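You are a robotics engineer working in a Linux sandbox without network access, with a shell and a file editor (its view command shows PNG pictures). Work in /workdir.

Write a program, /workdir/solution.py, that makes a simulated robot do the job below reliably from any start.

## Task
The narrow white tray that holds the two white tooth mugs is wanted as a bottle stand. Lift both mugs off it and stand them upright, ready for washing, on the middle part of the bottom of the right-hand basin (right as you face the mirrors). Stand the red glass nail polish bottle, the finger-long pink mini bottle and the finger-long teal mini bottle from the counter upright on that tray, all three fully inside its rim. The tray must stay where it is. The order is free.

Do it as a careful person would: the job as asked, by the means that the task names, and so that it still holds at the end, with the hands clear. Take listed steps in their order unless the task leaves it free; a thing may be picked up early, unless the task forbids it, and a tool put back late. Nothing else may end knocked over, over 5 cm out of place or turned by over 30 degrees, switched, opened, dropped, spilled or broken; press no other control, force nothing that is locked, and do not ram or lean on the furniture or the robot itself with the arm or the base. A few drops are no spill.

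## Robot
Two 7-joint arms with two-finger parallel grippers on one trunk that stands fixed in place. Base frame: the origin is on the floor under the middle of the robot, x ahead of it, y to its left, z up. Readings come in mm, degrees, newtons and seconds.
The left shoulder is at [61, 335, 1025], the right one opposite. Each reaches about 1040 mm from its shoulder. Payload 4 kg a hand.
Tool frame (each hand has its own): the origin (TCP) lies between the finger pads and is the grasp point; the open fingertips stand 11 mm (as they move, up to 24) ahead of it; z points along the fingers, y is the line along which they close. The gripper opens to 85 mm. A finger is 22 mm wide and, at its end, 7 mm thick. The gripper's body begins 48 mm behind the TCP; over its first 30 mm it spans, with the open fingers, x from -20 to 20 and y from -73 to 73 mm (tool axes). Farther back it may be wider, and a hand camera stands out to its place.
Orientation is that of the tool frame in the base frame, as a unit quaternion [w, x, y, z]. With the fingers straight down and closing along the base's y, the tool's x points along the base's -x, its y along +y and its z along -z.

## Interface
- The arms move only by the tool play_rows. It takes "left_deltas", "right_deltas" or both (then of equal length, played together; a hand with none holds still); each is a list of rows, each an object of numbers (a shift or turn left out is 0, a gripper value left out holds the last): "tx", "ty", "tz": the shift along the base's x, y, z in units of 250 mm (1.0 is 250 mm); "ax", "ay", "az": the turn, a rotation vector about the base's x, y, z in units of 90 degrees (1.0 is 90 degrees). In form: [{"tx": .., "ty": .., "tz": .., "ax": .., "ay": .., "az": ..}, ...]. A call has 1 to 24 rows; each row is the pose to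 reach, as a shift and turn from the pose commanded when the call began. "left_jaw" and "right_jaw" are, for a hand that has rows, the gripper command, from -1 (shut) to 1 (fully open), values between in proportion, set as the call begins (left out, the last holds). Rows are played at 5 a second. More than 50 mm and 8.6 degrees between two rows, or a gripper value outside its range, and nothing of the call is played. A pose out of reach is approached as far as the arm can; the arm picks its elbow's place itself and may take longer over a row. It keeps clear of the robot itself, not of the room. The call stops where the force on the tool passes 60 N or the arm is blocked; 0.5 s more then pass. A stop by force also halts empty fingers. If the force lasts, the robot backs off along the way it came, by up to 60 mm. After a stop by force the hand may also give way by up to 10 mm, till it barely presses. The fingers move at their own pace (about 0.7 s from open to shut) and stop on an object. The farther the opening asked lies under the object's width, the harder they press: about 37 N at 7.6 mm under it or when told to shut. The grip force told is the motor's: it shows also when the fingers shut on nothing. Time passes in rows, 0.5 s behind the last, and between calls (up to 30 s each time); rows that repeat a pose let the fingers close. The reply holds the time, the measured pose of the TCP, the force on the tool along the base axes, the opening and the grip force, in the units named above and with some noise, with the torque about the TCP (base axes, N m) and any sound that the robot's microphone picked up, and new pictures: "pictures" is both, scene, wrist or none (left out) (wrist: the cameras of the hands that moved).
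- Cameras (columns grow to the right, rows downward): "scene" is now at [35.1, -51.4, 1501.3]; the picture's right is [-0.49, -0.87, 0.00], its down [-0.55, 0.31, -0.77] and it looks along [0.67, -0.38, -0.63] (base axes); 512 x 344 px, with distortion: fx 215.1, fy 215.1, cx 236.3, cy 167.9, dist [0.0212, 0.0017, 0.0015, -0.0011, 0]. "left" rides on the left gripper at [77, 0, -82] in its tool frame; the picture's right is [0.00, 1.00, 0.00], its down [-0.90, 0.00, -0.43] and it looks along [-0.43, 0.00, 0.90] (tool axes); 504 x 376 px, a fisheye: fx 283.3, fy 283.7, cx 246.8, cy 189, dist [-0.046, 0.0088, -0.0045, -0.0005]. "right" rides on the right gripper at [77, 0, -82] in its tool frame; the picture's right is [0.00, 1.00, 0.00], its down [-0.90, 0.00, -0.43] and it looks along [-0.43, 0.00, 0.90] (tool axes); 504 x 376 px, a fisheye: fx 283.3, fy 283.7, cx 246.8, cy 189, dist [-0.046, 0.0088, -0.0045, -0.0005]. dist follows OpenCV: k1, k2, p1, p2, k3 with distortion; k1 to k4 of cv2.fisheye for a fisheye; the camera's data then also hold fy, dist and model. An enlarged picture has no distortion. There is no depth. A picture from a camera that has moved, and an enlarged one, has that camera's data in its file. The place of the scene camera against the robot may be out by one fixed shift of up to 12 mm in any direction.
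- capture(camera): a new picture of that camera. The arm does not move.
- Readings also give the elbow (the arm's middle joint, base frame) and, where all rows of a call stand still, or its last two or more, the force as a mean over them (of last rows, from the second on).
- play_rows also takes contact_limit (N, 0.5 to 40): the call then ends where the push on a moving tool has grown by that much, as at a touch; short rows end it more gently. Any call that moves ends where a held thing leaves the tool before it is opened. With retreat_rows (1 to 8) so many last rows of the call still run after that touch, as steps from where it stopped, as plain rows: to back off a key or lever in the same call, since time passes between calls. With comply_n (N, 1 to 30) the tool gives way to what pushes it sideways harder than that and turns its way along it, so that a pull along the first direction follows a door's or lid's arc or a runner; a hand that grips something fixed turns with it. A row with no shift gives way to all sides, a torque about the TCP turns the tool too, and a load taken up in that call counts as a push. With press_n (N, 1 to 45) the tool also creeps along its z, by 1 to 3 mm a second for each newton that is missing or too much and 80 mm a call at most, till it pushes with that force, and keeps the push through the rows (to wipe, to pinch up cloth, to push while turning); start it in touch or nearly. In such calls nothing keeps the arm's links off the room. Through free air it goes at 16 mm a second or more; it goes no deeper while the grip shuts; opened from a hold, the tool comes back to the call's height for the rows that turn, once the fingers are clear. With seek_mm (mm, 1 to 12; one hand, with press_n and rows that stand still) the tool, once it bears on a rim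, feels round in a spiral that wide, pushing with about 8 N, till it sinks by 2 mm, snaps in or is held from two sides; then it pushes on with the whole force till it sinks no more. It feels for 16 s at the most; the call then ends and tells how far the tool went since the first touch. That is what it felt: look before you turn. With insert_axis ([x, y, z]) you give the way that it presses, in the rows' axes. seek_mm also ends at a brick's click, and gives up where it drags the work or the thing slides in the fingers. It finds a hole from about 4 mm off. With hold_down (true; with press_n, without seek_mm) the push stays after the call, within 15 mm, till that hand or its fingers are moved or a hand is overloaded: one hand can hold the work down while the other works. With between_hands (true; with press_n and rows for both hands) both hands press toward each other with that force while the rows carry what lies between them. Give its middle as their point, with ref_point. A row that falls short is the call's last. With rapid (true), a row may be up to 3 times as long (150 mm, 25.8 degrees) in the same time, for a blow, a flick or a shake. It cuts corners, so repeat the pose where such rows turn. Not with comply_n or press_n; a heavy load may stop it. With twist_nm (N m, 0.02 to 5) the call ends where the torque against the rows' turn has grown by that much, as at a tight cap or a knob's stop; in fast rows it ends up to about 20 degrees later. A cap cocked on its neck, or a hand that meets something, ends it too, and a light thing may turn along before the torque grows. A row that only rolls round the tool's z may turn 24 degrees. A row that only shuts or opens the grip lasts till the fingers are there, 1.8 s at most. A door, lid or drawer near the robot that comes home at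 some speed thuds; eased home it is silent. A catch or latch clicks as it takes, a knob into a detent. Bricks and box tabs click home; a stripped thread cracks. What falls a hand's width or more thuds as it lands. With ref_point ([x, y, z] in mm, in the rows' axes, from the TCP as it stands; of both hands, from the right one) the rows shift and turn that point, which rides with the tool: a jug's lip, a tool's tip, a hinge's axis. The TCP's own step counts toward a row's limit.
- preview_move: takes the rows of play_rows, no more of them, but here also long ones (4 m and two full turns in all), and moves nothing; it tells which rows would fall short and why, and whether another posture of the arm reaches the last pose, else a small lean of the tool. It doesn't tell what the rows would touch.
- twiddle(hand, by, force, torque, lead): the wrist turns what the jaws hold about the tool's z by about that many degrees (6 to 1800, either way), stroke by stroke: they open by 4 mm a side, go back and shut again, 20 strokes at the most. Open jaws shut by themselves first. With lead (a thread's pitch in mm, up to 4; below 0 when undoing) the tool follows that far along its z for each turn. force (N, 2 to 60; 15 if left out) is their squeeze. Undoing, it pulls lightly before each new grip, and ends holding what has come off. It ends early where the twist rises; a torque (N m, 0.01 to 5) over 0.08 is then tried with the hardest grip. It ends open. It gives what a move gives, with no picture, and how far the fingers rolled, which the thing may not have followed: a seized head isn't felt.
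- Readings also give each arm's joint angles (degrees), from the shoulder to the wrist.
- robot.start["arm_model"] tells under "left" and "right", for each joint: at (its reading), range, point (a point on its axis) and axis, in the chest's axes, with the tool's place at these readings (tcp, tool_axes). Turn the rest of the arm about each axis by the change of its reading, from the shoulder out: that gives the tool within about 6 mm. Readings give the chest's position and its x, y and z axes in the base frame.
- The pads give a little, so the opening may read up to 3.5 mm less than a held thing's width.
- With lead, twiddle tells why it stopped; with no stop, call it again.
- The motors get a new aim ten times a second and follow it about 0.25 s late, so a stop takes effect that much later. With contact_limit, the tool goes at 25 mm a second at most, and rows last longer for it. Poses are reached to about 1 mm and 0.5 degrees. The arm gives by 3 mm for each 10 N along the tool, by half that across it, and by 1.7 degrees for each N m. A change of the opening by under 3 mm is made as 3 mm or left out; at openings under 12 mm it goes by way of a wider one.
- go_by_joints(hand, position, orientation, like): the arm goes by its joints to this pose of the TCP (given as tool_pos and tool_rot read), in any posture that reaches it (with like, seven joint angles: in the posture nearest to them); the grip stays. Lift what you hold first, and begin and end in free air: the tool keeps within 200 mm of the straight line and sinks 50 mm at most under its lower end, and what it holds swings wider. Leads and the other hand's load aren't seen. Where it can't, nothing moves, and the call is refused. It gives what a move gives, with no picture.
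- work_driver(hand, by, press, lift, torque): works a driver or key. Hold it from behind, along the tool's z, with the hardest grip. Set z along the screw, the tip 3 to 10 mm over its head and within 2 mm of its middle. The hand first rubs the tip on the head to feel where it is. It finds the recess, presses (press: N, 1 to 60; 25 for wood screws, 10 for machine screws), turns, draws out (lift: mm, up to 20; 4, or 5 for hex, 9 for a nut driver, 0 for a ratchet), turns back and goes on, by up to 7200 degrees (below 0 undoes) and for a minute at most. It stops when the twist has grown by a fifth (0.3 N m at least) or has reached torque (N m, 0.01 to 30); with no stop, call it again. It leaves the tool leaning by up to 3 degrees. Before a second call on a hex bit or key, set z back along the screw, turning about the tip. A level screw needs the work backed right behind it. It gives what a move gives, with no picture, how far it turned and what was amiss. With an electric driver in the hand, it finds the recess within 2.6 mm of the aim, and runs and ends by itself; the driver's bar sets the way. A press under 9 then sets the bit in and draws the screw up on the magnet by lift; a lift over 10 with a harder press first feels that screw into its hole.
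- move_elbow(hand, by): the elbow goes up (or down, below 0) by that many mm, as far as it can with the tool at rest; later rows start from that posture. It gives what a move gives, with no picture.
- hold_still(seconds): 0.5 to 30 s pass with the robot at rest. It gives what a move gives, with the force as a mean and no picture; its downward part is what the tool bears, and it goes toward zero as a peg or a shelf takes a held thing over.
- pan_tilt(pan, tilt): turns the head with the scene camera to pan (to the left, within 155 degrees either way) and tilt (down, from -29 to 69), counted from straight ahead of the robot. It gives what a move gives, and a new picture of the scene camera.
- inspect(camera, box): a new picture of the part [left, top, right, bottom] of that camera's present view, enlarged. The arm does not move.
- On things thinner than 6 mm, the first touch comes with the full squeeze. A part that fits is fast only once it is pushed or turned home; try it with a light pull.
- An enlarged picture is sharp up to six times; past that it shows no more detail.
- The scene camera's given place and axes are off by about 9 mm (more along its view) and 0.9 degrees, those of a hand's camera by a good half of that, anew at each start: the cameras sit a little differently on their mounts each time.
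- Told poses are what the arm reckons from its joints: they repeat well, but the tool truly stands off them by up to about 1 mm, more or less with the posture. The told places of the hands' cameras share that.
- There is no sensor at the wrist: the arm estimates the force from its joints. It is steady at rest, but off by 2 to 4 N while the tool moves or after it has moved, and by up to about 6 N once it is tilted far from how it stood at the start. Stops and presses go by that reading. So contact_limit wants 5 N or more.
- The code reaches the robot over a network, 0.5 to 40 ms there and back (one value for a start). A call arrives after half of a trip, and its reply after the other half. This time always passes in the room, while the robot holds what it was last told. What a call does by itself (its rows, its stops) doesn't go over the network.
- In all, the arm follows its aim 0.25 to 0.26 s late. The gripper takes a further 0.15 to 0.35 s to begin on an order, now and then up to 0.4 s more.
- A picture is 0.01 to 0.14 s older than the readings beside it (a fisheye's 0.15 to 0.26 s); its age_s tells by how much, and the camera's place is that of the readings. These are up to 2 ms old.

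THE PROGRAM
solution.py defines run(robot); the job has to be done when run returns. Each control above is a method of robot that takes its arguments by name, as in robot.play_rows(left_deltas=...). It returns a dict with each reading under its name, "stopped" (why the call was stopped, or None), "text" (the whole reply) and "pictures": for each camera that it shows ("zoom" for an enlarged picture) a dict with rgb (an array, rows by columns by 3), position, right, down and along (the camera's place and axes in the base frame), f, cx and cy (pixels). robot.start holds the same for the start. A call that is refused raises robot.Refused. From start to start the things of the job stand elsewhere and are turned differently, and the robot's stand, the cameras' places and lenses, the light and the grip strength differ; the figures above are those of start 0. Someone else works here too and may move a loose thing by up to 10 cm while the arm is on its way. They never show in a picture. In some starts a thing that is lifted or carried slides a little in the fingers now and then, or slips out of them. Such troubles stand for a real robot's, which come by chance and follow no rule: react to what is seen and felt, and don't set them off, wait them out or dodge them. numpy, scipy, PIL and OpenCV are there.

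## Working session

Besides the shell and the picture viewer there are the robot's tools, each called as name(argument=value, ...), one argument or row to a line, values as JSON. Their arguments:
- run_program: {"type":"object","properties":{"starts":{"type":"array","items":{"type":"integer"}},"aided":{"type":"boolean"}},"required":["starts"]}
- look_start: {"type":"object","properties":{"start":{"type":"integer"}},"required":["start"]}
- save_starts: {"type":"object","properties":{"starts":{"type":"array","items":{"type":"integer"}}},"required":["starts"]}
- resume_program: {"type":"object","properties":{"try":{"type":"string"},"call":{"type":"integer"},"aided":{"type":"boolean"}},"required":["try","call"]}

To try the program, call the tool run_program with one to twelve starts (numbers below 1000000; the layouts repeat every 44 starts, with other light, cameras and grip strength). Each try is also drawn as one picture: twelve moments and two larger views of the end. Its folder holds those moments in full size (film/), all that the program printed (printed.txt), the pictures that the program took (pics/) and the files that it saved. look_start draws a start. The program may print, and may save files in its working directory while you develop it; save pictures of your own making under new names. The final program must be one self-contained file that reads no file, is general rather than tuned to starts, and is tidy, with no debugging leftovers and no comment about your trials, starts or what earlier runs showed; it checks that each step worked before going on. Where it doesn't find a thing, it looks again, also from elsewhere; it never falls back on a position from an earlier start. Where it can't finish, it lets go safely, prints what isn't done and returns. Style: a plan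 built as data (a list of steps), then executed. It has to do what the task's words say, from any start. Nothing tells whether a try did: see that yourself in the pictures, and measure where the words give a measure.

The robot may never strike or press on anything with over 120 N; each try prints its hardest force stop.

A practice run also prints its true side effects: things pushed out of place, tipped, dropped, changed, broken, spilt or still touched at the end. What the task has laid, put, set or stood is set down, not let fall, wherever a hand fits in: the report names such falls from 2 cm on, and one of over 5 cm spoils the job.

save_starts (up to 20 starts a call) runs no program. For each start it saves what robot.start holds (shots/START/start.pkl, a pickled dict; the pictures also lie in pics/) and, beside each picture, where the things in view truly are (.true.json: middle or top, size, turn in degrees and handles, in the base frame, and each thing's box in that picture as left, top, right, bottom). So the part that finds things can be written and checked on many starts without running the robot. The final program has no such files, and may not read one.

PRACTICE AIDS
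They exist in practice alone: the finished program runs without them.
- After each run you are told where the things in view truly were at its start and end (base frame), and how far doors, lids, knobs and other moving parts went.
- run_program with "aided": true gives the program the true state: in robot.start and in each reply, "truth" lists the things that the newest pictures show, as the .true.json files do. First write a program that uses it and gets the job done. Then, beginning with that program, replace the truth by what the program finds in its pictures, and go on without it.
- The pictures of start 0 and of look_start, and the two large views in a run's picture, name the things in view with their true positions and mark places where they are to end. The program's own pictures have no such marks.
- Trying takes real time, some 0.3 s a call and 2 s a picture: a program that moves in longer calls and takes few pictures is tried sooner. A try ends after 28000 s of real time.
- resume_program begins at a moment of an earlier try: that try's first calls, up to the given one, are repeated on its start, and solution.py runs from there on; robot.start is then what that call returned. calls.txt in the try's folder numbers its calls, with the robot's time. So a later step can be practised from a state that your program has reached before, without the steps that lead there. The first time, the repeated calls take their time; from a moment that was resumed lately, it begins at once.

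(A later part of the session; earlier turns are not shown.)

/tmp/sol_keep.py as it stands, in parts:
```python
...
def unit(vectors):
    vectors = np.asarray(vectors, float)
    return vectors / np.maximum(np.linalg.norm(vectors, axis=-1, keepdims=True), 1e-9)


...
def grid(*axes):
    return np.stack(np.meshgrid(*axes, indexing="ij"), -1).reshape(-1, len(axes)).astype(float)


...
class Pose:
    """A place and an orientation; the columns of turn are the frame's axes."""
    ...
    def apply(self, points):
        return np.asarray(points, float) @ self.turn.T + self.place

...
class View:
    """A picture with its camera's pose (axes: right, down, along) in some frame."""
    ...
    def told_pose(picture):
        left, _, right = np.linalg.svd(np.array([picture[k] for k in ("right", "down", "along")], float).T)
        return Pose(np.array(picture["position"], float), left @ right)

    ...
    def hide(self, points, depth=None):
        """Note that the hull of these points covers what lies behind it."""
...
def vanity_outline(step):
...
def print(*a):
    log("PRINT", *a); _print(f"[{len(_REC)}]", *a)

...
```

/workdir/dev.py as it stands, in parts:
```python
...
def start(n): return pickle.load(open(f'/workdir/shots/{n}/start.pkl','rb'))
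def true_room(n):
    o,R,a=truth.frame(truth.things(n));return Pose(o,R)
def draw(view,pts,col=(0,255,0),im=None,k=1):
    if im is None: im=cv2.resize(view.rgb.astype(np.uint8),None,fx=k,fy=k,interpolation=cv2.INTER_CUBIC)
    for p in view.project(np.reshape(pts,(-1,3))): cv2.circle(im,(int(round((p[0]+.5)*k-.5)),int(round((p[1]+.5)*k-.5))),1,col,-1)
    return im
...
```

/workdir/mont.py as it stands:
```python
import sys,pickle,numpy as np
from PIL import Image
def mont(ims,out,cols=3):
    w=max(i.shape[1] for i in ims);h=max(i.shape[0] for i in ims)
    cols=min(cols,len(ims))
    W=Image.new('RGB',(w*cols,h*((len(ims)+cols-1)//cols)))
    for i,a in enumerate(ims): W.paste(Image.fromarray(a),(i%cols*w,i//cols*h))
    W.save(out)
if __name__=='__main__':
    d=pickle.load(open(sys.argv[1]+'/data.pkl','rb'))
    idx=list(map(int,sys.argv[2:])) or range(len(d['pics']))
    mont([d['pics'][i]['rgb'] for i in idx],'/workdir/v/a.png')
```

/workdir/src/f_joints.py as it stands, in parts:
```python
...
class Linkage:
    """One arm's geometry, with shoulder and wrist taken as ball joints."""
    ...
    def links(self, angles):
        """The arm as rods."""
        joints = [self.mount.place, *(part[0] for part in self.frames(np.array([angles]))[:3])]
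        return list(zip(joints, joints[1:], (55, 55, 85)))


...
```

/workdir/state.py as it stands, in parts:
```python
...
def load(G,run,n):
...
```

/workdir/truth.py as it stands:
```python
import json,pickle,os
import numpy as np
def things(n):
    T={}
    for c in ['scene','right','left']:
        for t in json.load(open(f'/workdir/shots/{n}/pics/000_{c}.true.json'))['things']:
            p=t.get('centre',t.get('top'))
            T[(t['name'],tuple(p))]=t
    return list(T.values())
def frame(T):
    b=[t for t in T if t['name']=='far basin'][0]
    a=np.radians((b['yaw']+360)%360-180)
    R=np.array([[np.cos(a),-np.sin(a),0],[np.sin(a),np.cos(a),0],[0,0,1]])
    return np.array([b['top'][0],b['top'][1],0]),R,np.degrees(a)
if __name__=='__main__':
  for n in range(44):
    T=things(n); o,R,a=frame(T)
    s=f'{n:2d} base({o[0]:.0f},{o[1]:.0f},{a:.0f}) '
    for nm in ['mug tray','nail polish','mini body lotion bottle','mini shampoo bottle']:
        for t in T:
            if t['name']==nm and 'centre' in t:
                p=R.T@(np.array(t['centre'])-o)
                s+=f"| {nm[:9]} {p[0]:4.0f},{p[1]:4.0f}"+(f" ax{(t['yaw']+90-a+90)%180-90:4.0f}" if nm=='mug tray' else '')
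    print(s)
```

View /workdir/runs/036_start233/film.png

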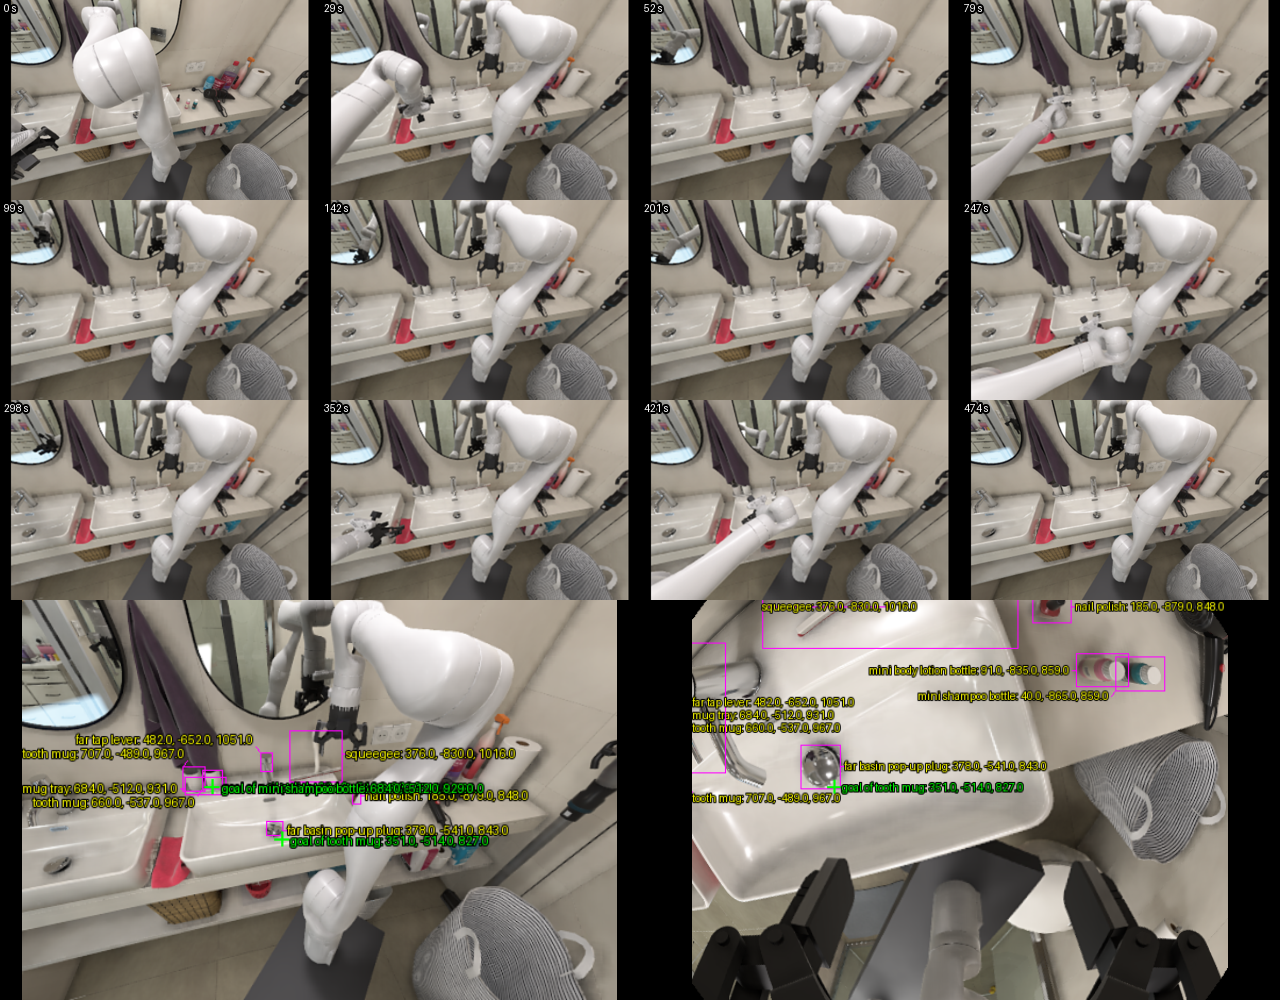

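```bash
cd /workdir && cat src/d_find.py; grep -h "vanity\|refit" runs/03*/log.txt | awk '{print $2, $NF}' | sort | uniq -c | head -80; ls shots | wc -l
```

```text
# ---------------------------------------------------------------- finding the basin

def circle(centre, radius, count, first=(1, 0, 0), second=(0, 1, 0), span=(0, 360)):
    angles = np.radians(np.linspace(*span, count, endpoint=False) + (span[1] - span[0]) / count / 2)[:, None]
    return (centre + radius * (np.cos(angles) * first + np.sin(angles) * second),
            np.cos(angles) * second - np.sin(angles) * first)


def basin_outline(step, v=0.0):
    points, tangents = rounded_box((BASIN_BACK_U - BASIN_FRONT_U) / 2, BASIN_HALF_V, BASIN_CORNER, LEDGE_Z - 3, step)
    return points + [(BASIN_BACK_U + BASIN_FRONT_U) / 2, v, 0], tangents


def vanity_outline(step):
    pieces = [line(*([COUNTER_FRONT_U, v, COUNTER_Z - 50] for v in (-800, 800)), round(800 / step))]
    for basin_v, mirror_v, apart in zip((0.0, OTHER_BASIN_V), MIRROR_VS, (step, 2 * step)):
        pieces += [basin_outline(apart, basin_v), circle(PLUG + [0, basin_v, 0], PLUG_RADIUS, round(400 / apart)),
                   circle(np.array([MIRROR_U, mirror_v, MIRROR_ROUND_Z]), MIRROR_RADIUS - 3, round(1000 / apart),
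                          (0, 1, 0), (0, 0, 1), (170, 370))]
    return joined(pieces)


def find_vanity(view):
    """The right-hand basin's frame in a wide picture (view: base frame), and how well it fits."""
    grey = cv2.GaussianBlur(view.rgb.mean(2), (0, 0), 1.5)
    dark = ramp(grey / np.median(grey), 0.7, 0.5)
    towel = np.c_[np.full(9, 200.0), grid([225, 260, 295], [1100, 1170, 1240])]

    def scorer(step):
        points, tangents = vanity_outline(step)

        def score(guesses, blur):
            placed, along = laid_out(points, guesses), laid_out(tangents, guesses, shift=False)
            cue = 0.12 * view.sample(dark, view.project(laid_out(towel, guesses))).mean(1)
            if guesses.shape[1] == 3:
                return view.match(placed, along, 1.0, blur) + cue
            placed = placed + guesses[:, None, 3:4] * UP
            turns = view.pose.turn @ from_vector(np.c_[guesses[:, 4:], np.zeros(len(guesses))])
            return (view.match((placed - view.pose.place) @ turns, along @ turns, 1.0, blur, local=True) + cue
                    - 0.003 * np.square(guesses[:, 3:] / [12, 0.6, 0.6]).sum(1))
        return score

    guesses = grid(np.arange(0, 1000, 18), np.arange(-900, 901, 18), np.arange(-44, 45, 4))
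    distance = np.hypot(guesses[:, 0], guesses[:, 1])
    guesses = guesses[(distance > 480) & (distance < 950)]
    guesses[:, 2] += np.degrees(np.arctan2(guesses[:, 1], guesses[:, 0]))
    fine = scorer(20)
    fits = [polish_guess(fine, np.r_[guess, 0, 0, 0], [10, 10, 2, 8, 0.4, 0.4], (3.0, 2.0, 1.4, 1.0))
            for guess in peaks(guesses, in_chunks(scorer(50), guesses, 3.5), [50, 50, 10], 8)]
    guess, quality = max(fits, key=lambda fit: fit[1])
    return flat_pose(*guess[:3]), quality


def refit_basin(view):
    """A correction of the basin's frame from a close picture (view: the frame believed so far), and how well it fits.

    It goes by the dark plug and by the rim, except for its rounded front, which shows no clear edge.
    """
    rim, gap = basin_outline(10), circle(PLUG, PLUG_RADIUS, 24, span=(100, 260))
    rim = [part[rim[0][:, 0] > BASIN_FRONT_U + 20] for part in rim]
    on_plug = np.concatenate([circle(PLUG, radius, count)[0] for radius, count in ((8, 6), (17, 12), (25, 18))])
    round_plug = circle(PLUG, PLUG_RADIUS + 13, 36)[0]
    light = np.log(cv2.GaussianBlur(view.rgb.mean(2), (0, 0), 1.5) + 8)

    def score(guesses, blur):
        inner, outer = (view.sample(light, view.project(laid_out(points, guesses))) for points in (on_plug, round_plug))
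        usual = np.median(outer, 1, keepdims=True)
        darkness = np.clip(usual - inner, 0, 0.35).mean(1) - np.abs(outer - usual).mean(1)
        return darkness + sum(view.match(laid_out(points, guesses), laid_out(tangents, guesses, shift=False), 1.0, blur)
                              for points, tangents in (rim, gap)) / 2

    steps = np.arange(-90, 91, 5)
    guesses = grid(steps, steps, np.arange(-6, 6.1, 1.2))
    start = guesses[in_chunks(score, guesses, 3.0).argmax()]
    guess, quality = polish_guess(score, start, [3, 3, 0.7], (3.0, 2.0, 1.5))
    return flat_pose(*guess), quality


# ---------------------------------------------------------------- finding the things

def colour_maps(view):
    """For each colour name, how much each pixel looks like it, with the white furniture as the reference."""
    if not view.colours:
        rgb = cv2.GaussianBlur(view.rgb, (0, 0), 1.0)
        some = rgb[::3, ::3].reshape(-1, 3)
        light = some.mean(1)
        white = np.median(some[(light >= np.percentile(light, 65)) & (light <= np.percentile(light, 95))], 0)
        logs = np.log((rgb + 8) / (white + 8))
        red, blue, level = logs[..., 0] - logs[..., 1], logs[..., 2] - logs[..., 1], logs.mean(2)
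        grey = ramp(np.hypot(red, blue), 0.24, 0.14)
        view.colours = {
            "teal": ramp(red, -0.14, -0.28) * ramp(np.abs(blue - 0.04) + 0.25 * red, 0.1, 0.02),
            "pink": ramp(red, 0.1, 0.2) * ramp(blue - 0.1 * red, -0.01, 0.03) * ramp(level + 0.5 * red, -0.8, -0.55)
                    * ramp(red, 0.95, 0.75),
            "red": ramp(red, 0.22, 0.38) * ramp(level, -0.35, -0.55) * ramp(blue - 0.15 * red, 0.08, 0.02),
            "dark": ramp(level, -0.6, -0.9),
            "towel": ramp(level - blue, -0.42, -0.58) * ramp(np.abs(red - 0.1), 0.24, 0.16) * ramp(blue, -0.02, 0.06),
            "pale": ramp(level, -0.85, -0.55) * grey,
        }
    return view.colours


class Facing:
    """A round thing at many guesses, each with axes toward the eye, to the side and along the thing."""

    def __init__(self, view, shape, feet, axes):
        self.view, self.shape, self.feet = view, shape, np.float32(feet)[:, None]
        to_eye = view.pose.place - feet
        self.eye_height = np.float32((to_eye * axes).sum(1, keepdims=True))
        front = to_eye - axes * self.eye_height + 1e-4
        self.distance = np.float32(np.linalg.norm(front, axis=1, keepdims=True))
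        self.axes = np.float32(np.stack([unit(front), np.cross(axes, unit(front)), axes], 1))

    def stack(self, *parts):
        return np.stack(np.broadcast_arrays(*parts, self.distance)[:3], -1).astype(np.float32)

    def off_axis(self, points, height):
        """How far from the axis the eye's ray to each point passes this height; endless if it ends before."""
        part = (self.eye_height - height) / (self.eye_height - points[..., 2] + 1e-4)
        off = np.hypot(self.distance + part * (points[..., 0] - self.distance), part * points[..., 1])
        return np.where((part > 0) & (part < 1) & (np.abs(points[..., 2] - height) > 3), off, np.inf)

    def uncovered(self, points):
        return np.all([self.off_axis(points, height) > radius for height, radius in self.shape.sections], 0)

    def outline(self):
        """Points and tangents of its edges, and how much each of them counts."""
        points, tangents, shown = [], [], []
        for low, high, low_radius, high_radius in self.shape.flanks:
            count = round((high - low) / 3.5)
            heights, radii = np.linspace(low, high, count), np.linspace(low_radius, high_radius, count)
            flare = (high_radius - low_radius) / (high - low)
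            front = np.clip((low_radius + flare * (self.eye_height - low)) / self.distance, -0.95, 0.95)
            for side in (np.sqrt(1 - front ** 2), -np.sqrt(1 - front ** 2)):
                points.append(self.stack(radii * front, radii * side, heights))
                tangents.append(self.stack(flare * front, flare * side, np.ones(count)))
                shown.append(self.uncovered(points[-1]))
        for height, radius, facing, weight in self.shape.rings:
            angles = np.linspace(-np.pi, np.pi, max(12, round(1.3 * radius)), endpoint=False)
            points.append(self.stack(radius * np.cos(angles), radius * np.sin(angles), height))
            tangents.append(self.stack(-np.sin(angles), np.cos(angles), 0))
            if facing == "inside":
                shown.append(weight * (self.off_axis(points[-1], self.shape.height) < self.shape.bore - 1))
            else:
                whole = {"up": self.eye_height > height, "down": self.eye_height < height, "out": False}[facing]
                near_half = np.cos(angles) > radius / self.distance + 0.1
                shown.append(weight * ((near_half | whole) & self.uncovered(points[-1])))
        points, tangents, shown = (np.concatenate(parts, 1) for parts in (points, tangents, shown))
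        return self.feet + points @ self.axes, tangents @ self.axes, shown

    def share_seen(self):
        points, _, shown = self.outline()
        local = self.view.local(points)
        return (shown * self.view.sees(self.view.lens(local), local)).sum(1) / shown.sum(1)

    def edge_match(self, blur):
        return self.view.match(*self.outline(), blur, foreshorten=True)

    def colour_match(self, trust):
        """How well its colour bands show, with none of the telling colour beside them.

        Bands that can't be seen along its axis count as much as trust.
        """
        view, maps, telling = self.view, colour_maps(self.view), self.shape.bands[0][0]
        sums = np.zeros((2, 2, len(self.feet))) + np.array([0.2 * trust, 0.2])[:, None]
        for colour, low, high, radius, slope, weight in self.shape.bands:
            heights, across = grid(np.linspace(low, high, 3), [-0.6, 0, 0.6]).T
            points = self.stack(radius * np.sqrt(1 - across ** 2), radius * across, heights)
            local = view.local(self.feet + points @ self.axes)
            pixels = view.lens(local)
            facing = (self.distance - radius + slope * self.eye_height) / (np.abs(self.eye_height) + 1)
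            exposed = self.uncovered(points) * ramp(facing, 0.12, 0.36)
            seen = view.sees(pixels, local) * exposed
            value = view.sample(maps[colour], pixels)
            if colour == telling != "pale":
                beside = self.stack(0, (self.shape.radius + 6) * np.sign(across + 0.1), heights)
                spilt = view.sample(maps[colour], view.project(self.feet + beside @ self.axes))
                value = value - 0.8 * spilt * self.uncovered(beside)
            sums[:1 + (colour == telling)] += weight * np.mean([value * seen, 0.7 * seen + 0.3 * exposed], 2)
        of_all, of_telling = sums[:, 0] / sums[:, 1]
        return np.minimum(of_all, 2 * of_telling)


def fit_thing(view, shape, placing, guesses, spread, trust):
    """The best pose of a thing, its edge match and its colour match; placing maps guesses to feet and axes.

    A thing that is trusted to be about there may show a little too high or low, since the camera may be off.
    """
    def facing(some):
        feet, axes = placing(some[:, :-1])
        return Facing(view, shape, feet + some[:, -1:] * UP, axes)

    def score(some, blur):
        seen = facing(some)
        return (seen.edge_match(blur) + (1 - trust) * shape.colour_weight * seen.colour_match(trust)
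                - 0.005 * np.square(some[:, -1]))

    colours = in_chunks(lambda some: Facing(view, shape, *placing(some)).colour_match(trust), guesses)
    guesses = guesses[colours >= min(0.3, np.sort(colours)[-min(500, len(colours))])]
    wide = float(np.clip(0.7 * spread[0] * view.pixels_per_mm(placing(guesses)[0].mean(0)), 1.5, 5.0))
    guesses, spread = combined(guesses, (-2.5, 0, 2.5) if trust else (0,)), np.r_[spread, 1.2 if trust else 0.01]
    fits = [polish_guess(score, start, spread, (wide, (wide + 1.2) / 2, 1.2), 100)
            for start in peaks(guesses, in_chunks(score, guesses, wide), 4 * spread, len(spread))]
    best = max(fits, key=lambda fit: fit[1])[0][None]
    (foot,), (axis,), seen = *placing(best[:, :-1]), facing(best)
    return axis_pose(foot, axis), float(seen.edge_match(1.2)[0]), float(seen.colour_match(trust)[0])


def axis_pose(foot, axis):
    """The frame of a round thing: z along its axis and, unless it stands upright, y level."""
    level = np.cross(UP, axis)
    level = unit(level) if np.linalg.norm(level) > 0.02 else unit(np.cross(axis, [1.0, 0, 0]))
    return Pose(np.array(foot, float), np.stack([np.cross(level, axis), level, axis], 1))


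def hide_thing(view, shape, pose, depth=None):
    for low, high, radius in shape.solids:
        view.hide(pose.apply(np.concatenate([circle(UP * height, radius + 1, 24)[0] for height in (low, high)])), depth)


def tray_outline():
    length, width, corner = TRAY_HALF_LENGTH, TRAY_HALF_WIDTH, TRAY_CORNER
    rings = [rounded_box(length - inset, width - inset, corner - inset, z, 6.0)
             for inset, z in ((0.3, TRAY_RIM_Z - 0.5), (TRAY_WALL, TRAY_RIM_Z - 0.3), (2.5, LEDGE_Z))]
    return (*joined(rings), np.concatenate([np.full(len(ring[0]), i == 2) for i, ring in enumerate(rings)]))


def fit_tray(view, guesses):
    """The tray's pose (x along its length) among guesses of (u, v, yaw), and how well it fits."""
    points, tangents, underside = tray_outline()

    def score(some, blur):
        placed, along = laid_out(points, some), laid_out(tangents, some, shift=False)
        facing = (np.cross(along, UP) * (view.pose.place - placed)).sum(2) > 0
        return view.match(placed, along, facing | ~underside, blur)

    wide = float(np.clip(2.2 * view.pixels_per_mm(np.r_[guesses[:, :2].mean(0), TRAY_RIM_Z]), 1.5, 5.0))
    fits = [polish_guess(score, start, [3, 3, 4], (wide, (wide + 1.2) / 2, 1.2), 120)
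            for start in peaks(guesses, in_chunks(score, guesses, wide), [10, 10, 15], 5)]
    guess, quality = max(fits, key=lambda fit: fit[1])
    return flat_pose(*guess, z=TRAY_FLOOR_Z), quality


      1 refit 0.85
      1 refit 0.87
      2 refit 0.90
      1 refit 0.92
      1 refit 0.93
      3 refit 0.94
      2 refit 0.95
      1 refit 0.96
      2 refit 0.97
      5 refit 0.98
      3 refit 0.99
      6 refit 1.00
      5 refit 1.01
      5 refit 1.02
      4 refit 1.03
      5 refit 1.04
      5 refit 1.05
      6 refit 1.06
      1 refit 1.07
      1 refit 1.08
      1 vanity 0.33
      2 vanity 0.39
      1 vanity 0.42
      4 vanity 0.43
      2 vanity 0.45
      5 vanity 0.46
      1 vanity 0.47
      3 vanity 0.48
      2 vanity 0.49
      4 vanity 0.50
      2 vanity 0.51
      1 vanity 0.52
      1 vanity 0.56
      2 vanity 0.57
      4 vanity 0.58
      1 vanity 0.59
      5 vanity 0.60
      5 vanity 0.61
      1 vanity 0.62
      7 vanity 0.63
      4 vanity 0.64
      2 vanity 0.65
48
```

```bash
cd /workdir && cat src/c_view.py; cat bv.py | head -40
```

```text
# ---------------------------------------------------------------- pictures

class View:
    """A picture with its camera's pose (axes: right, down, along) in some frame."""

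    def __init__(self, picture, pose, faintest=0.004):
        self.picture, self.pose, self.faintest = picture, pose, faintest
        self.rgb = np.asarray(picture["rgb"], np.float32)
        self.focal = np.array([picture["f"], picture.get("fy", picture["f"])], np.float32)
        self.centre = np.array([picture["cx"], picture["cy"]], np.float32)
        self.size = np.array(self.rgb.shape[1::-1])
        self.free = np.full(self.rgb.shape[:2], 1e4, np.float32)      # how far each pixel sees before something known
        self.colours, self.spread_edges = {}, {}

    @staticmethod
    def told_pose(picture):
        left, _, right = np.linalg.svd(np.array([picture[k] for k in ("right", "down", "along")], float).T)
        return Pose(np.array(picture["position"], float), left @ right)

    def blunted(self, faintest):
        """The same view, blind to edges that are fainter than this."""
        view = View(self.picture, self.pose, faintest)
        view.free = self.free
        return view

    def lens(self, local):
        """Pixels of points given in the camera's own axes."""
        x, y, z = local[..., 0], local[..., 1], local[..., 2]
        k = [float(c) for c in self.picture.get("dist", ())]
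        if self.picture.get("model") == "fisheye":
            radius = np.hypot(x, y) + 1e-6
            angle = np.minimum(np.arctan2(radius, z), 1.3)
            square = angle * angle
            scale = angle * (1 + square * (k[0] + square * (k[1] + square * (k[2] + square * k[3])))) / radius
            a, b = x * scale, y * scale
        else:
            z = np.maximum(z, 1e-2)
            a, b = np.clip(x / z, -4, 4), np.clip(y / z, -4, 4)
            if k:
                square = np.minimum(a * a + b * b, 3.0)
                scale = 1 + square * (k[0] + square * (k[1] + square * k[4]))
                a, b = (a * scale + 2 * k[2] * a * b + k[3] * (square + 2 * a * a),
                        b * scale + k[2] * (square + 2 * b * b) + 2 * k[3] * a * b)
        return np.stack([a, b], -1) * self.focal + self.centre

    def local(self, points):
        return (np.asarray(points, np.float32) - self.pose.place.astype(np.float32)) @ self.pose.turn.astype(np.float32)

    def project(self, points):
        return self.lens(self.local(points))

    def pixels_per_mm(self, point):
        return self.focal[0] / np.linalg.norm(point - self.pose.place)

    @staticmethod
    def sample(image, pixels, order=cv2.INTER_LINEAR):
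        flat = pixels.reshape(-1, 2).astype(np.float32)
        count = len(flat)
        flat = np.concatenate([flat, np.zeros((-count % 1024, 2), np.float32)]).reshape(-1, 1024, 2)
        values = cv2.remap(image, flat, None, order)
        return values.reshape((-1,) + image.shape[2:])[:count].reshape(pixels.shape[:-1] + image.shape[2:])

    def hide(self, points, depth=None):
        """Note that the hull of these points covers what lies behind it."""
        local = self.local(points)
        local = local[local[:, 2] > 10]
        if len(local):
            cover = np.full_like(self.free, 1e4)
            hull = cv2.convexHull(np.round(self.lens(local)).astype(np.int32))
            cv2.fillConvexPoly(cover, hull, float(local[:, 2].mean() if depth is None else depth))
            self.free = np.minimum(self.free, cv2.erode(cover, np.ones((3, 3))))

    def sees(self, pixels, local):
        return ramp(self.sample(self.free, pixels, order=cv2.INTER_NEAREST) - local[..., 2], -2, 2)

    def thin_edges(self):
        """The picture's edges as double-angle direction vectors; a clear edge has length 1."""
        smooth = cv2.GaussianBlur(np.sqrt(self.rgb + 4), (0, 0), 1.0)
        gx, gy = (cv2.Sobel(smooth, cv2.CV_32F, *order, scale=1 / 8) for order in ((1, 0), (0, 1)))
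        xx, yy, xy = (gx * gx).mean(2), (gy * gy).mean(2), (gx * gy).mean(2)
        direction = np.dstack([xx - yy, 2 * xy])
        strength = np.sqrt(np.linalg.norm(direction, axis=2))
        angle = np.arctan2(direction[..., 1], direction[..., 0]) / 2
        step = np.dstack([np.cos(angle), np.sin(angle)])
        here = grid(np.arange(self.size[1]), np.arange(self.size[0]))[:, ::-1].reshape(step.shape)
        ridge = (strength >= self.sample(strength, here + step)) & (strength > self.sample(strength, here - step))
        noise = 3 * np.percentile(strength, 30) + self.faintest
        weight = ridge * strength ** 2 / (strength ** 2 + noise ** 2)
        return (unit(direction) * weight[..., None]).astype(np.float32)

    def edges(self, blur):
        """The same, spread over so many pixels."""
        blur = round(max(float(blur), 0.8), 1)
        if blur not in self.spread_edges:
            self.spread_edges[blur] = cv2.GaussianBlur(self.thin_edges, (0, 0), blur) * (2.3 * blur)
        return self.spread_edges[blur]

    def match(self, points, tangents, shown, blur, local=False, foreshorten=False):
        """How well each outline (one per row of points) lies on the picture's edges, from 0 to about 1."""
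        if not local:
            points, tangents = self.local(points), np.float32(tangents) @ np.float32(self.pose.turn)
        pixels = self.lens(points)
        along = self.lens(points + tangents) - pixels
        dx, dy = along[..., 0], along[..., 1]
        square = dx * dx + dy * dy + 1e-9
        found = self.sample(self.edges(blur), pixels)
        agree = (found[..., 0] * (dy * dy - dx * dx) - found[..., 1] * 2 * dx * dy) / square
        if foreshorten:
            shown = shown * np.minimum(1.3 * np.sqrt(square) * points[..., 2] / self.focal[0], 1)
        shown = np.broadcast_to(shown, agree.shape)
        seen = shown * self.sees(pixels, points)
        expected = 0.75 * seen.sum(-1) + 0.2 * shown.sum(-1) + 0.03 * agree.shape[-1]
        return (np.clip(agree, -0.3, 1.25) * seen).sum(-1) / expected


def in_chunks(score, guesses, *args):
    return np.concatenate([score(guesses[i:i + 1500], *args) for i in range(0, len(guesses), 1500)])


def peaks(guesses, scores, apart, count):
    """The best guesses that lie at least apart (a value per column) from each other."""
    scores, best = scores.copy(), []
    while len(best) < count and np.isfinite(scores.max()):
        best.append(guesses[scores.argmax()])
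        scores[(np.abs(guesses - best[-1]) < apart).all(1)] = -np.inf
    return best


def polish_guess(score, guess, spread, blurs, samples=160):
    """Climb to the nearest peak of score(guesses, blur) while the edges get sharper."""
    random = np.random.default_rng(0)
    guess, cover = np.array(guess, float), np.diag(np.square(np.asarray(spread, float)))
    for blur in np.repeat(blurs, 3):
        tries = random.multivariate_normal(guess, cover, samples, method="eigh")
        tries[0] = guess
        elite = tries[np.argsort(-score(tries, blur))[:samples // 10]]
        cover = 0.2 * cover + (elite - guess).T @ (elite - guess) / len(elite)
        guess = elite.mean(0)
    return guess, float(score(guess[None], blurs[-1])[0])


# ---------------------------------------------------------------- outlines

def line(start, end, count):
    points = np.linspace(start, end, count)
    return points, np.tile(unit(points[-1] - points[0]), (count, 1))


def rounded_box(half_u, half_v, radius, z, step):
    """Points and tangents round a level rectangle with round corners."""
    pieces = []
    for quarter in range(4):
        a, b = (half_u, half_v) if quarter % 2 == 0 else (half_v, half_u)
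        angles = np.radians(np.arange(0.5, count := max(2, round(1.57 * radius / step))) * 90 / count)
        ring = np.stack([np.cos(angles), np.sin(angles), 0 * angles], 1)
        arc = (ring * radius + [a - radius, b - radius, z], np.cross(UP, ring))
        side = line([a, radius - b, z], [a, b - radius, z], max(2, round(2 * (b - radius) / step)))
        pieces += [(p @ about_z(90 * quarter).T, t @ about_z(90 * quarter).T) for p, t in (side, arc)]
    return joined(pieces)


def joined(pieces):
    return tuple(np.concatenate(part) for part in zip(*pieces))


def laid_out(points, guesses, shift=True):
    """Model points under each guess of (u, v, yaw)."""
    turned = points @ np.swapaxes(about_z(guesses[:, 2]), 1, 2)
    return turned + guesses[:, None, :3] * [1, 1, 0] if shift else turned


def finger_outline(width):
    """The edges of both open pads that the hand's own camera sees against the background."""
    pieces = []
    for side in (-1, 1):
        inner, outer = side * width / 2, side * (width / 2 + 6.6)
        pieces += [line([-11, inner, -24], [-11, inner, 6], 16),
                   line([-7, inner, 11.4], [7, inner, 11.4], 12),
                   line([10.25, inner + side, 9.7], [10.25, outer - side, 9.7], 10),
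                   line([11, outer, 0], [11, outer, 7], 6)]
    return joined(pieces)


def camera_error(view, width):
    """How a hand camera truly sits, against its told pose, from where its fingers show (view: tool frame)."""
    points, tangents = finger_outline(width)
    points, tangents = view.local(points), tangents @ view.pose.turn
    behind = points + np.cross(tangents, unit(points)) * 1.5
    ahead = 2 * points - behind
    usual = np.array([4.0, 4.0, 8.0, 1.0])
    grey = cv2.GaussianBlur(view.rgb.mean(2), (0, 0), 1.0)

    def score(errors, blur):
        turns = about_z(errors[:, 3])
        moved = [(p - errors[:, None, :3]) @ turns for p in (points, behind, ahead)]
        one, other = (view.sample(grey, view.lens(p)) for p in moved[1:])
        contrast = np.minimum(np.abs(one - other) / (one + other + 1), 0.4).mean(1)
        return (view.match(moved[0], tangents @ turns, 1.0, blur, local=True) + contrast
                - 0.002 * np.square(errors / usual).sum(1))

    steps = np.arange(-12, 12.1, 1.0)
    guesses = grid(steps, steps, np.arange(-21, 21.1, 1.5), [0])
    guess = guesses[in_chunks(score, guesses, 2.0).argmax()]
    error = polish_guess(score, guess, [1, 1, 1.5, 0.6], (2.0, 1.4, 1.0, 1.0), 300)[0]
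    return Pose(error[:3], about_z(error[3]))


from dev import *
def load(run):
    d=pickle.load(open(run+'/basin.pkl','rb'))[0];room=Pose(*d['room'])
    t=[t for t in d['truth'] if t['name']=='far basin'][0];true=flat_pose(t['top'][0],t['top'][1],t['yaw']+180)
    v=View(d['pic'],Pose(*d['pose']));v.free=d['free']
    return v,room.inverse()@true,Pose(*d['fit'])
if __name__=='__main__':
    ims=[]
    for run in sys.argv[1:]:
        v,true,fit=load('runs/'+run)
        im=draw(v,true.apply(basin_outline(10)[0]),(0,255,0),k=1.5)
        draw(v,fit.apply(basin_outline(10)[0]),(255,0,0),im,k=1.5);ims.append(im)
    mont(ims,'v/a.png',2)
```

View /workdir/runs/036_start233/pics/000_scene.png

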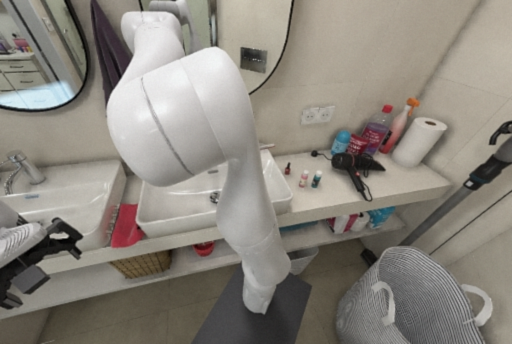

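save_starts(
  starts=[233,1000,1001,1002,1003,1004,1005,1006,1007,1008,1009,1010,1011,1012,1013,1014,1015,1016,1017,1018],
)

```text
shots/233: start.pkl, pics/000_scene.true.json, pics/000_right.true.json, pics/000_left.true.json
shots/1000: start.pkl, pics/000_scene.true.json, pics/000_right.true.json, pics/000_left.true.json
shots/1001: start.pkl, pics/000_scene.true.json, pics/000_right.true.json, pics/000_left.true.json
shots/1002: start.pkl, pics/000_scene.true.json, pics/000_right.true.json, pics/000_left.true.json
shots/1003: start.pkl, pics/000_scene.true.json, pics/000_right.true.json, pics/000_left.true.json
shots/1004: start.pkl, pics/000_scene.true.json, pics/000_right.true.json, pics/000_left.true.json
shots/1005: start.pkl, pics/000_scene.true.json, pics/000_right.true.json, pics/000_left.true.json
shots/1006: start.pkl, pics/000_scene.true.json, pics/000_right.true.json, pics/000_left.true.json
shots/1007: start.pkl, pics/000_scene.true.json, pics/000_right.true.json, pics/000_left.true.json
shots/1008: start.pkl, pics/000_scene.true.json, pics/000_right.true.json, pics/000_left.true.json
shots/1009: start.pkl, pics/000_scene.true.json, pics/000_right.true.json, pics/000_left.true.json
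shots/1010: start.pkl, pics/000_scene.true.json, pics/000_right.true.json, pics/000_left.true.json
shots/1011: start.pkl, pics/000_scene.true.json, pics/000_right.true.json, pics/000_left.true.json
shots/1012: start.pkl, pics/000_scene.true.json, pics/000_right.true.json, pics/000_left.true.json
shots/1013: start.pkl, pics/000_scene.true.json, pics/000_right.true.json, pics/000_left.true.json
shots/1014: start.pkl, pics/000_scene.true.json, pics/000_right.true.json, pics/000_left.true.json
shots/1015: start.pkl, pics/000_scene.true.json, pics/000_right.true.json, pics/000_left.true.json
shots/1016: start.pkl, pics/000_scene.true.json, pics/000_right.true.json, pics/000_left.true.json
shots/1017: start.pkl, pics/000_scene.true.json, pics/000_right.true.json, pics/000_left.true.json
shots/1018: start.pkl, pics/000_scene.true.json, pics/000_right.true.json, pics/000_left.true.json
```

```bash
cd /workdir; cat dev.py; ls shots/233 shots/233/pics; python - <<'E'
import pickle,json,glob
s=pickle.load(open('/workdir/shots/233/start.pkl','rb')); print(s.keys())
import re
for n in range(44):
    for f in glob.glob(f'/workdir/shots/{n}/pics/000_scene.true.json'):
        t=json.load(open(f)); t=t['things'] if isinstance(t,dict) else t
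        b=[x for x in t if x['name']=='far basin']
        print(n,b and (b[0].get('top'),b[0]['yaw']),end=' | ')
E
```

```text
import os,glob,pickle,sys,time,json
import numpy as np
np.set_printoptions(precision=2,suppress=True,linewidth=170)
exec(''.join(open(f).read() for f in sorted(glob.glob('/workdir/src/[a-y]_*.py'))))
import truth
from mont import mont
def tpose(s,h):
    q=s[h+'_tool_rot'];return Pose(np.array(s[h+'_tool_pos']),Rotation.from_quat([*q[1:],q[0]]).as_matrix())
def start(n): return pickle.load(open(f'/workdir/shots/{n}/start.pkl','rb'))
def true_room(n):
    o,R,a=truth.frame(truth.things(n));return Pose(o,R)
def draw(view,pts,col=(0,255,0),im=None,k=1):
    if im is None: im=cv2.resize(view.rgb.astype(np.uint8),None,fx=k,fy=k,interpolation=cv2.INTER_CUBIC)
    for p in view.project(np.reshape(pts,(-1,3))): cv2.circle(im,(int(round((p[0]+.5)*k-.5)),int(round((p[1]+.5)*k-.5))),1,col,-1)
    return im
def runviews(run,err=None,i0=0):
    d=pickle.load(open(run+'/data.pkl','rb'));room=flat_pose(d['o'][0],d['o'][1],d['yaw'])
    p=d['pics'][i0];h=p['cam']
    if err is None:
        err,q=camera_error(View(p,tpose(p['state'],h).inverse()@View.told_pose(p)),p['state'][h+'_gripper_width']);print('cal',err.place,to_vector(err.turn),q)
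    return [View(p,room.inverse()@View.told_pose(p)@(err if p['cam']==h else flat_pose(0,0))) for p in d['pics']],d,room
shots/233:
pics
start.pkl

shots/233/pics:
000_left.json
000_left.png
000_left.true.json
000_right.json
000_right.png
000_right.true.json
000_scene.json
000_scene.png
000_scene.true.json
dict_keys(['stopped', 'text', 'clock', 'left_tool_pos', 'left_tool_rot', 'left_ft_force', 'left_torque', 'left_gripper_width', 'left_gripper_force', 'left_joint angles', 'left_elbow', 'right_tool_pos', 'right_tool_rot', 'right_ft_force', 'right_torque', 'right_gripper_width', 'right_gripper_force', 'right_joint angles', 'right_elbow', 'chest position', 'chest axes', 'head pan, tilt', 'pictures', 'arm_model'])
0 ([662.0, -165.0, 827.0], -180.0) | 1 ([612.0, -115.0, 827.0], 180.0) | 2 ([662.0, -165.0, 827.0], 180.0) | 3 ([612.0, -215.0, 827.0], 180.0) | 4 ([662.0, -165.0, 827.0], 180.0) | 5 ([662.0, -15.0, 827.0], 180.0) | 6 ([612.0, -115.0, 827.0], 180.0) | 7 ([662.0, -165.0, 827.0], -180.0) | 8 ([612.0, -165.0, 827.0], 180.0) | 9 ([612.0, -165.0, 827.0], -180.0) | 10 ([662.0, -15.0, 827.0], 180.0) | 11 ([612.0, 35.0, 827.0], 180.0) | 12 ([612.0, -165.0, 827.0], 180.0) | 13 ([351.0, -514.0, 827.0], 135.0) | 14 ([612.0, -165.0, 827.0], -180.0) | 15 ([612.0, -165.0, 827.0], 180.0) | 16 ([612.0, 35.0, 827.0], 180.0) | 17 ([457.0, -479.0, 827.0], 135.0) | 18 ([479.0, 457.0, 827.0], -135.0) | 19 ([612.0, 35.0, 827.0], 180.0) | 20 ([612.0, 35.0, 827.0], -180.0) | 21 ([612.0, -65.0, 827.0], 180.0) | 22 ([612.0, -165.0, 827.0], 180.0) | 23 ([612.0, -115.0, 827.0], 180.0) | 24 ([662.0, -165.0, 827.0], 180.0) | 25 ([612.0, -165.0, 827.0], 180.0) | 26 ([612.0, -65.0, 827.0], -180.0) | 27 ([612.0, -215.0, 827.0], 180.0) | 28 ([662.0, -215.0, 827.0], 180.0) | 29 ([612.0, -215.0, 827.0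], 180.0) | 30 ([662.0, -165.0, 827.0], 180.0) | 31 ([612.0, -215.0, 827.0], -180.0) | 32 ([549.0, 387.0, 827.0], -135.0) | 33 ([479.0, 387.0, 827.0], -135.0) | 34 ([612.0, -165.0, 827.0], 180.0) | 35 ([662.0, -165.0, 827.0], 180.0) | 36 ([612.0, 35.0, 827.0], 180.0) | 37 ([612.0, -265.0, 827.0], 180.0) | 38 ([612.0, -165.0, 827.0], 180.0) | 39 ([612.0, -165.0, 827.0], 180.0) | 40 ([712.0, -65.0, 827.0], -180.0) | 41 ([612.0, -165.0, 827.0], 180.0) | 42 ([612.0, -165.0, 827.0], 180.0) | 43 ([612.0, -115.0, 827.0], 180.0) | 
```

save_starts(
  starts=[1025,1069,1113,1157,1201,1245,1289,1333,1377,1421,1465,1509,1029,1073,1117,1161,1205,1249,1293,1337],
)

```text
shots/1025: start.pkl, pics/000_scene.true.json, pics/000_right.true.json, pics/000_left.true.json
shots/1069: start.pkl, pics/000_scene.true.json, pics/000_right.true.json, pics/000_left.true.json
shots/1113: start.pkl, pics/000_scene.true.json, pics/000_right.true.json, pics/000_left.true.json
shots/1157: start.pkl, pics/000_scene.true.json, pics/000_right.true.json, pics/000_left.true.json
shots/1201: start.pkl, pics/000_scene.true.json, pics/000_right.true.json, pics/000_left.true.json
shots/1245: start.pkl, pics/000_scene.true.json, pics/000_right.true.json, pics/000_left.true.json
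shots/1289: start.pkl, pics/000_scene.true.json, pics/000_right.true.json, pics/000_left.true.json
shots/1333: start.pkl, pics/000_scene.true.json, pics/000_right.true.json, pics/000_left.true.json
shots/1377: start.pkl, pics/000_scene.true.json, pics/000_right.true.json, pics/000_left.true.json
shots/1421: start.pkl, pics/000_scene.true.json, pics/000_right.true.json, pics/000_left.true.json
shots/1465: start.pkl, pics/000_scene.true.json, pics/000_right.true.json, pics/000_left.true.json
shots/1509: start.pkl, pics/000_scene.true.json, pics/000_right.true.json, pics/000_left.true.json
shots/1029: start.pkl, pics/000_scene.true.json, pics/000_right.true.json, pics/000_left.true.json
shots/1073: start.pkl, pics/000_scene.true.json, pics/000_right.true.json, pics/000_left.true.json
shots/1117: start.pkl, pics/000_scene.true.json, pics/000_right.true.json, pics/000_left.true.json
shots/1161: start.pkl, pics/000_scene.true.json, pics/000_right.true.json, pics/000_left.true.json
shots/1205: start.pkl, pics/000_scene.true.json, pics/000_right.true.json, pics/000_left.true.json
shots/1249: start.pkl, pics/000_scene.true.json, pics/000_right.true.json, pics/000_left.true.json
shots/1293: start.pkl, pics/000_scene.true.json, pics/000_right.true.json, pics/000_left.true.json
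shots/1337: start.pkl, pics/000_scene.true.json, pics/000_right.true.json, pics/000_left.true.json
```

save_starts(
  starts=[1030,1074,1118,1044,1088,1132,1045,1089,1133,1049,1093,1137,1181,1039,1040,1041,1043,1023,1028,1031],
)

```text
shots/1030: start.pkl, pics/000_scene.true.json, pics/000_right.true.json, pics/000_left.true.json
shots/1074: start.pkl, pics/000_scene.true.json, pics/000_right.true.json, pics/000_left.true.json
shots/1118: start.pkl, pics/000_scene.true.json, pics/000_right.true.json, pics/000_left.true.json
shots/1044: start.pkl, pics/000_scene.true.json, pics/000_right.true.json, pics/000_left.true.json
shots/1088: start.pkl, pics/000_scene.true.json, pics/000_right.true.json, pics/000_left.true.json
shots/1132: start.pkl, pics/000_scene.true.json, pics/000_right.true.json, pics/000_left.true.json
shots/1045: start.pkl, pics/000_scene.true.json, pics/000_right.true.json, pics/000_left.true.json
shots/1089: start.pkl, pics/000_scene.true.json, pics/000_right.true.json, pics/000_left.true.json
shots/1133: start.pkl, pics/000_scene.true.json, pics/000_right.true.json, pics/000_left.true.json
shots/1049: start.pkl, pics/000_scene.true.json, pics/000_right.true.json, pics/000_left.true.json
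shots/1093: start.pkl, pics/000_scene.true.json, pics/000_right.true.json, pics/000_left.true.json
shots/1137: start.pkl, pics/000_scene.true.json, pics/000_right.true.json, pics/000_left.true.json
shots/1181: start.pkl, pics/000_scene.true.json, pics/000_right.true.json, pics/000_left.true.json
shots/1039: start.pkl, pics/000_scene.true.json, pics/000_right.true.json, pics/000_left.true.json
shots/1040: start.pkl, pics/000_scene.true.json, pics/000_right.true.json, pics/000_left.true.json
shots/1041: start.pkl, pics/000_scene.true.json, pics/000_right.true.json, pics/000_left.true.json
shots/1043: start.pkl, pics/000_scene.true.json, pics/000_right.true.json, pics/000_left.true.json
shots/1023: start.pkl, pics/000_scene.true.json, pics/000_right.true.json, pics/000_left.true.json
shots/1028: start.pkl, pics/000_scene.true.json, pics/000_right.true.json, pics/000_left.true.json
shots/1031: start.pkl, pics/000_scene.true.json, pics/000_right.true.json, pics/000_left.true.json
```

```bash
cd /workdir && export OMP_NUM_THREADS=1 OPENBLAS_NUM_THREADS=1 && cat mont.py && cat > van.py <<'E'
from dev import *
ALL=sorted(int(d) for d in os.listdir('shots'))
def room_for(n): return true_room(n%44)
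def linkages(s):
    chest=Pose(np.array(s['chest position'],float),np.array(s['chest axes'],float).T)
    return {h:Linkage(h,chest) for h in ('left','right')}
if __name__=='__main__':
    ims=[]
    for n in map(int,sys.argv[1:]):
        s=start(n)
        for c in ('scene','left','right'):
            p=s['pictures'][c];v=View(p,View.told_pose(p))
            ball=unit(grid(*[[-1,0,1]]*3))
            for h,L in linkages(s).items():
                if h==c: continue
                for a,b,r in L.links(np.array(s[h+'_joint angles'])): v.hide(np.r_[a+r*ball,b+r*ball],0)
            v.rgb=np.where(v.free[...,None]<1,v.rgb*[1,1,0.5],v.rgb)
            im=draw(v,room_for(n).apply(vanity_outline(20)[0]))
            ims.append(cv2.resize(im,(420,300)))
    mont(ims,'v/a.png',3)
E
python van.py 233 1025 1029 1044
```

```text
import sys,pickle,numpy as np
from PIL import Image
def mont(ims,out,cols=3):
    w=max(i.shape[1] for i in ims);h=max(i.shape[0] for i in ims)
    cols=min(cols,len(ims))
    W=Image.new('RGB',(w*cols,h*((len(ims)+cols-1)//cols)))
    for i,a in enumerate(ims): W.paste(Image.fromarray(a),(i%cols*w,i//cols*h))
    W.save(out)
if __name__=='__main__':
    d=pickle.load(open(sys.argv[1]+'/data.pkl','rb'))
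    idx=list(map(int,sys.argv[2:])) or range(len(d['pics']))
    mont([d['pics'][i]['rgb'] for i in idx],'/workdir/v/a.png')
```

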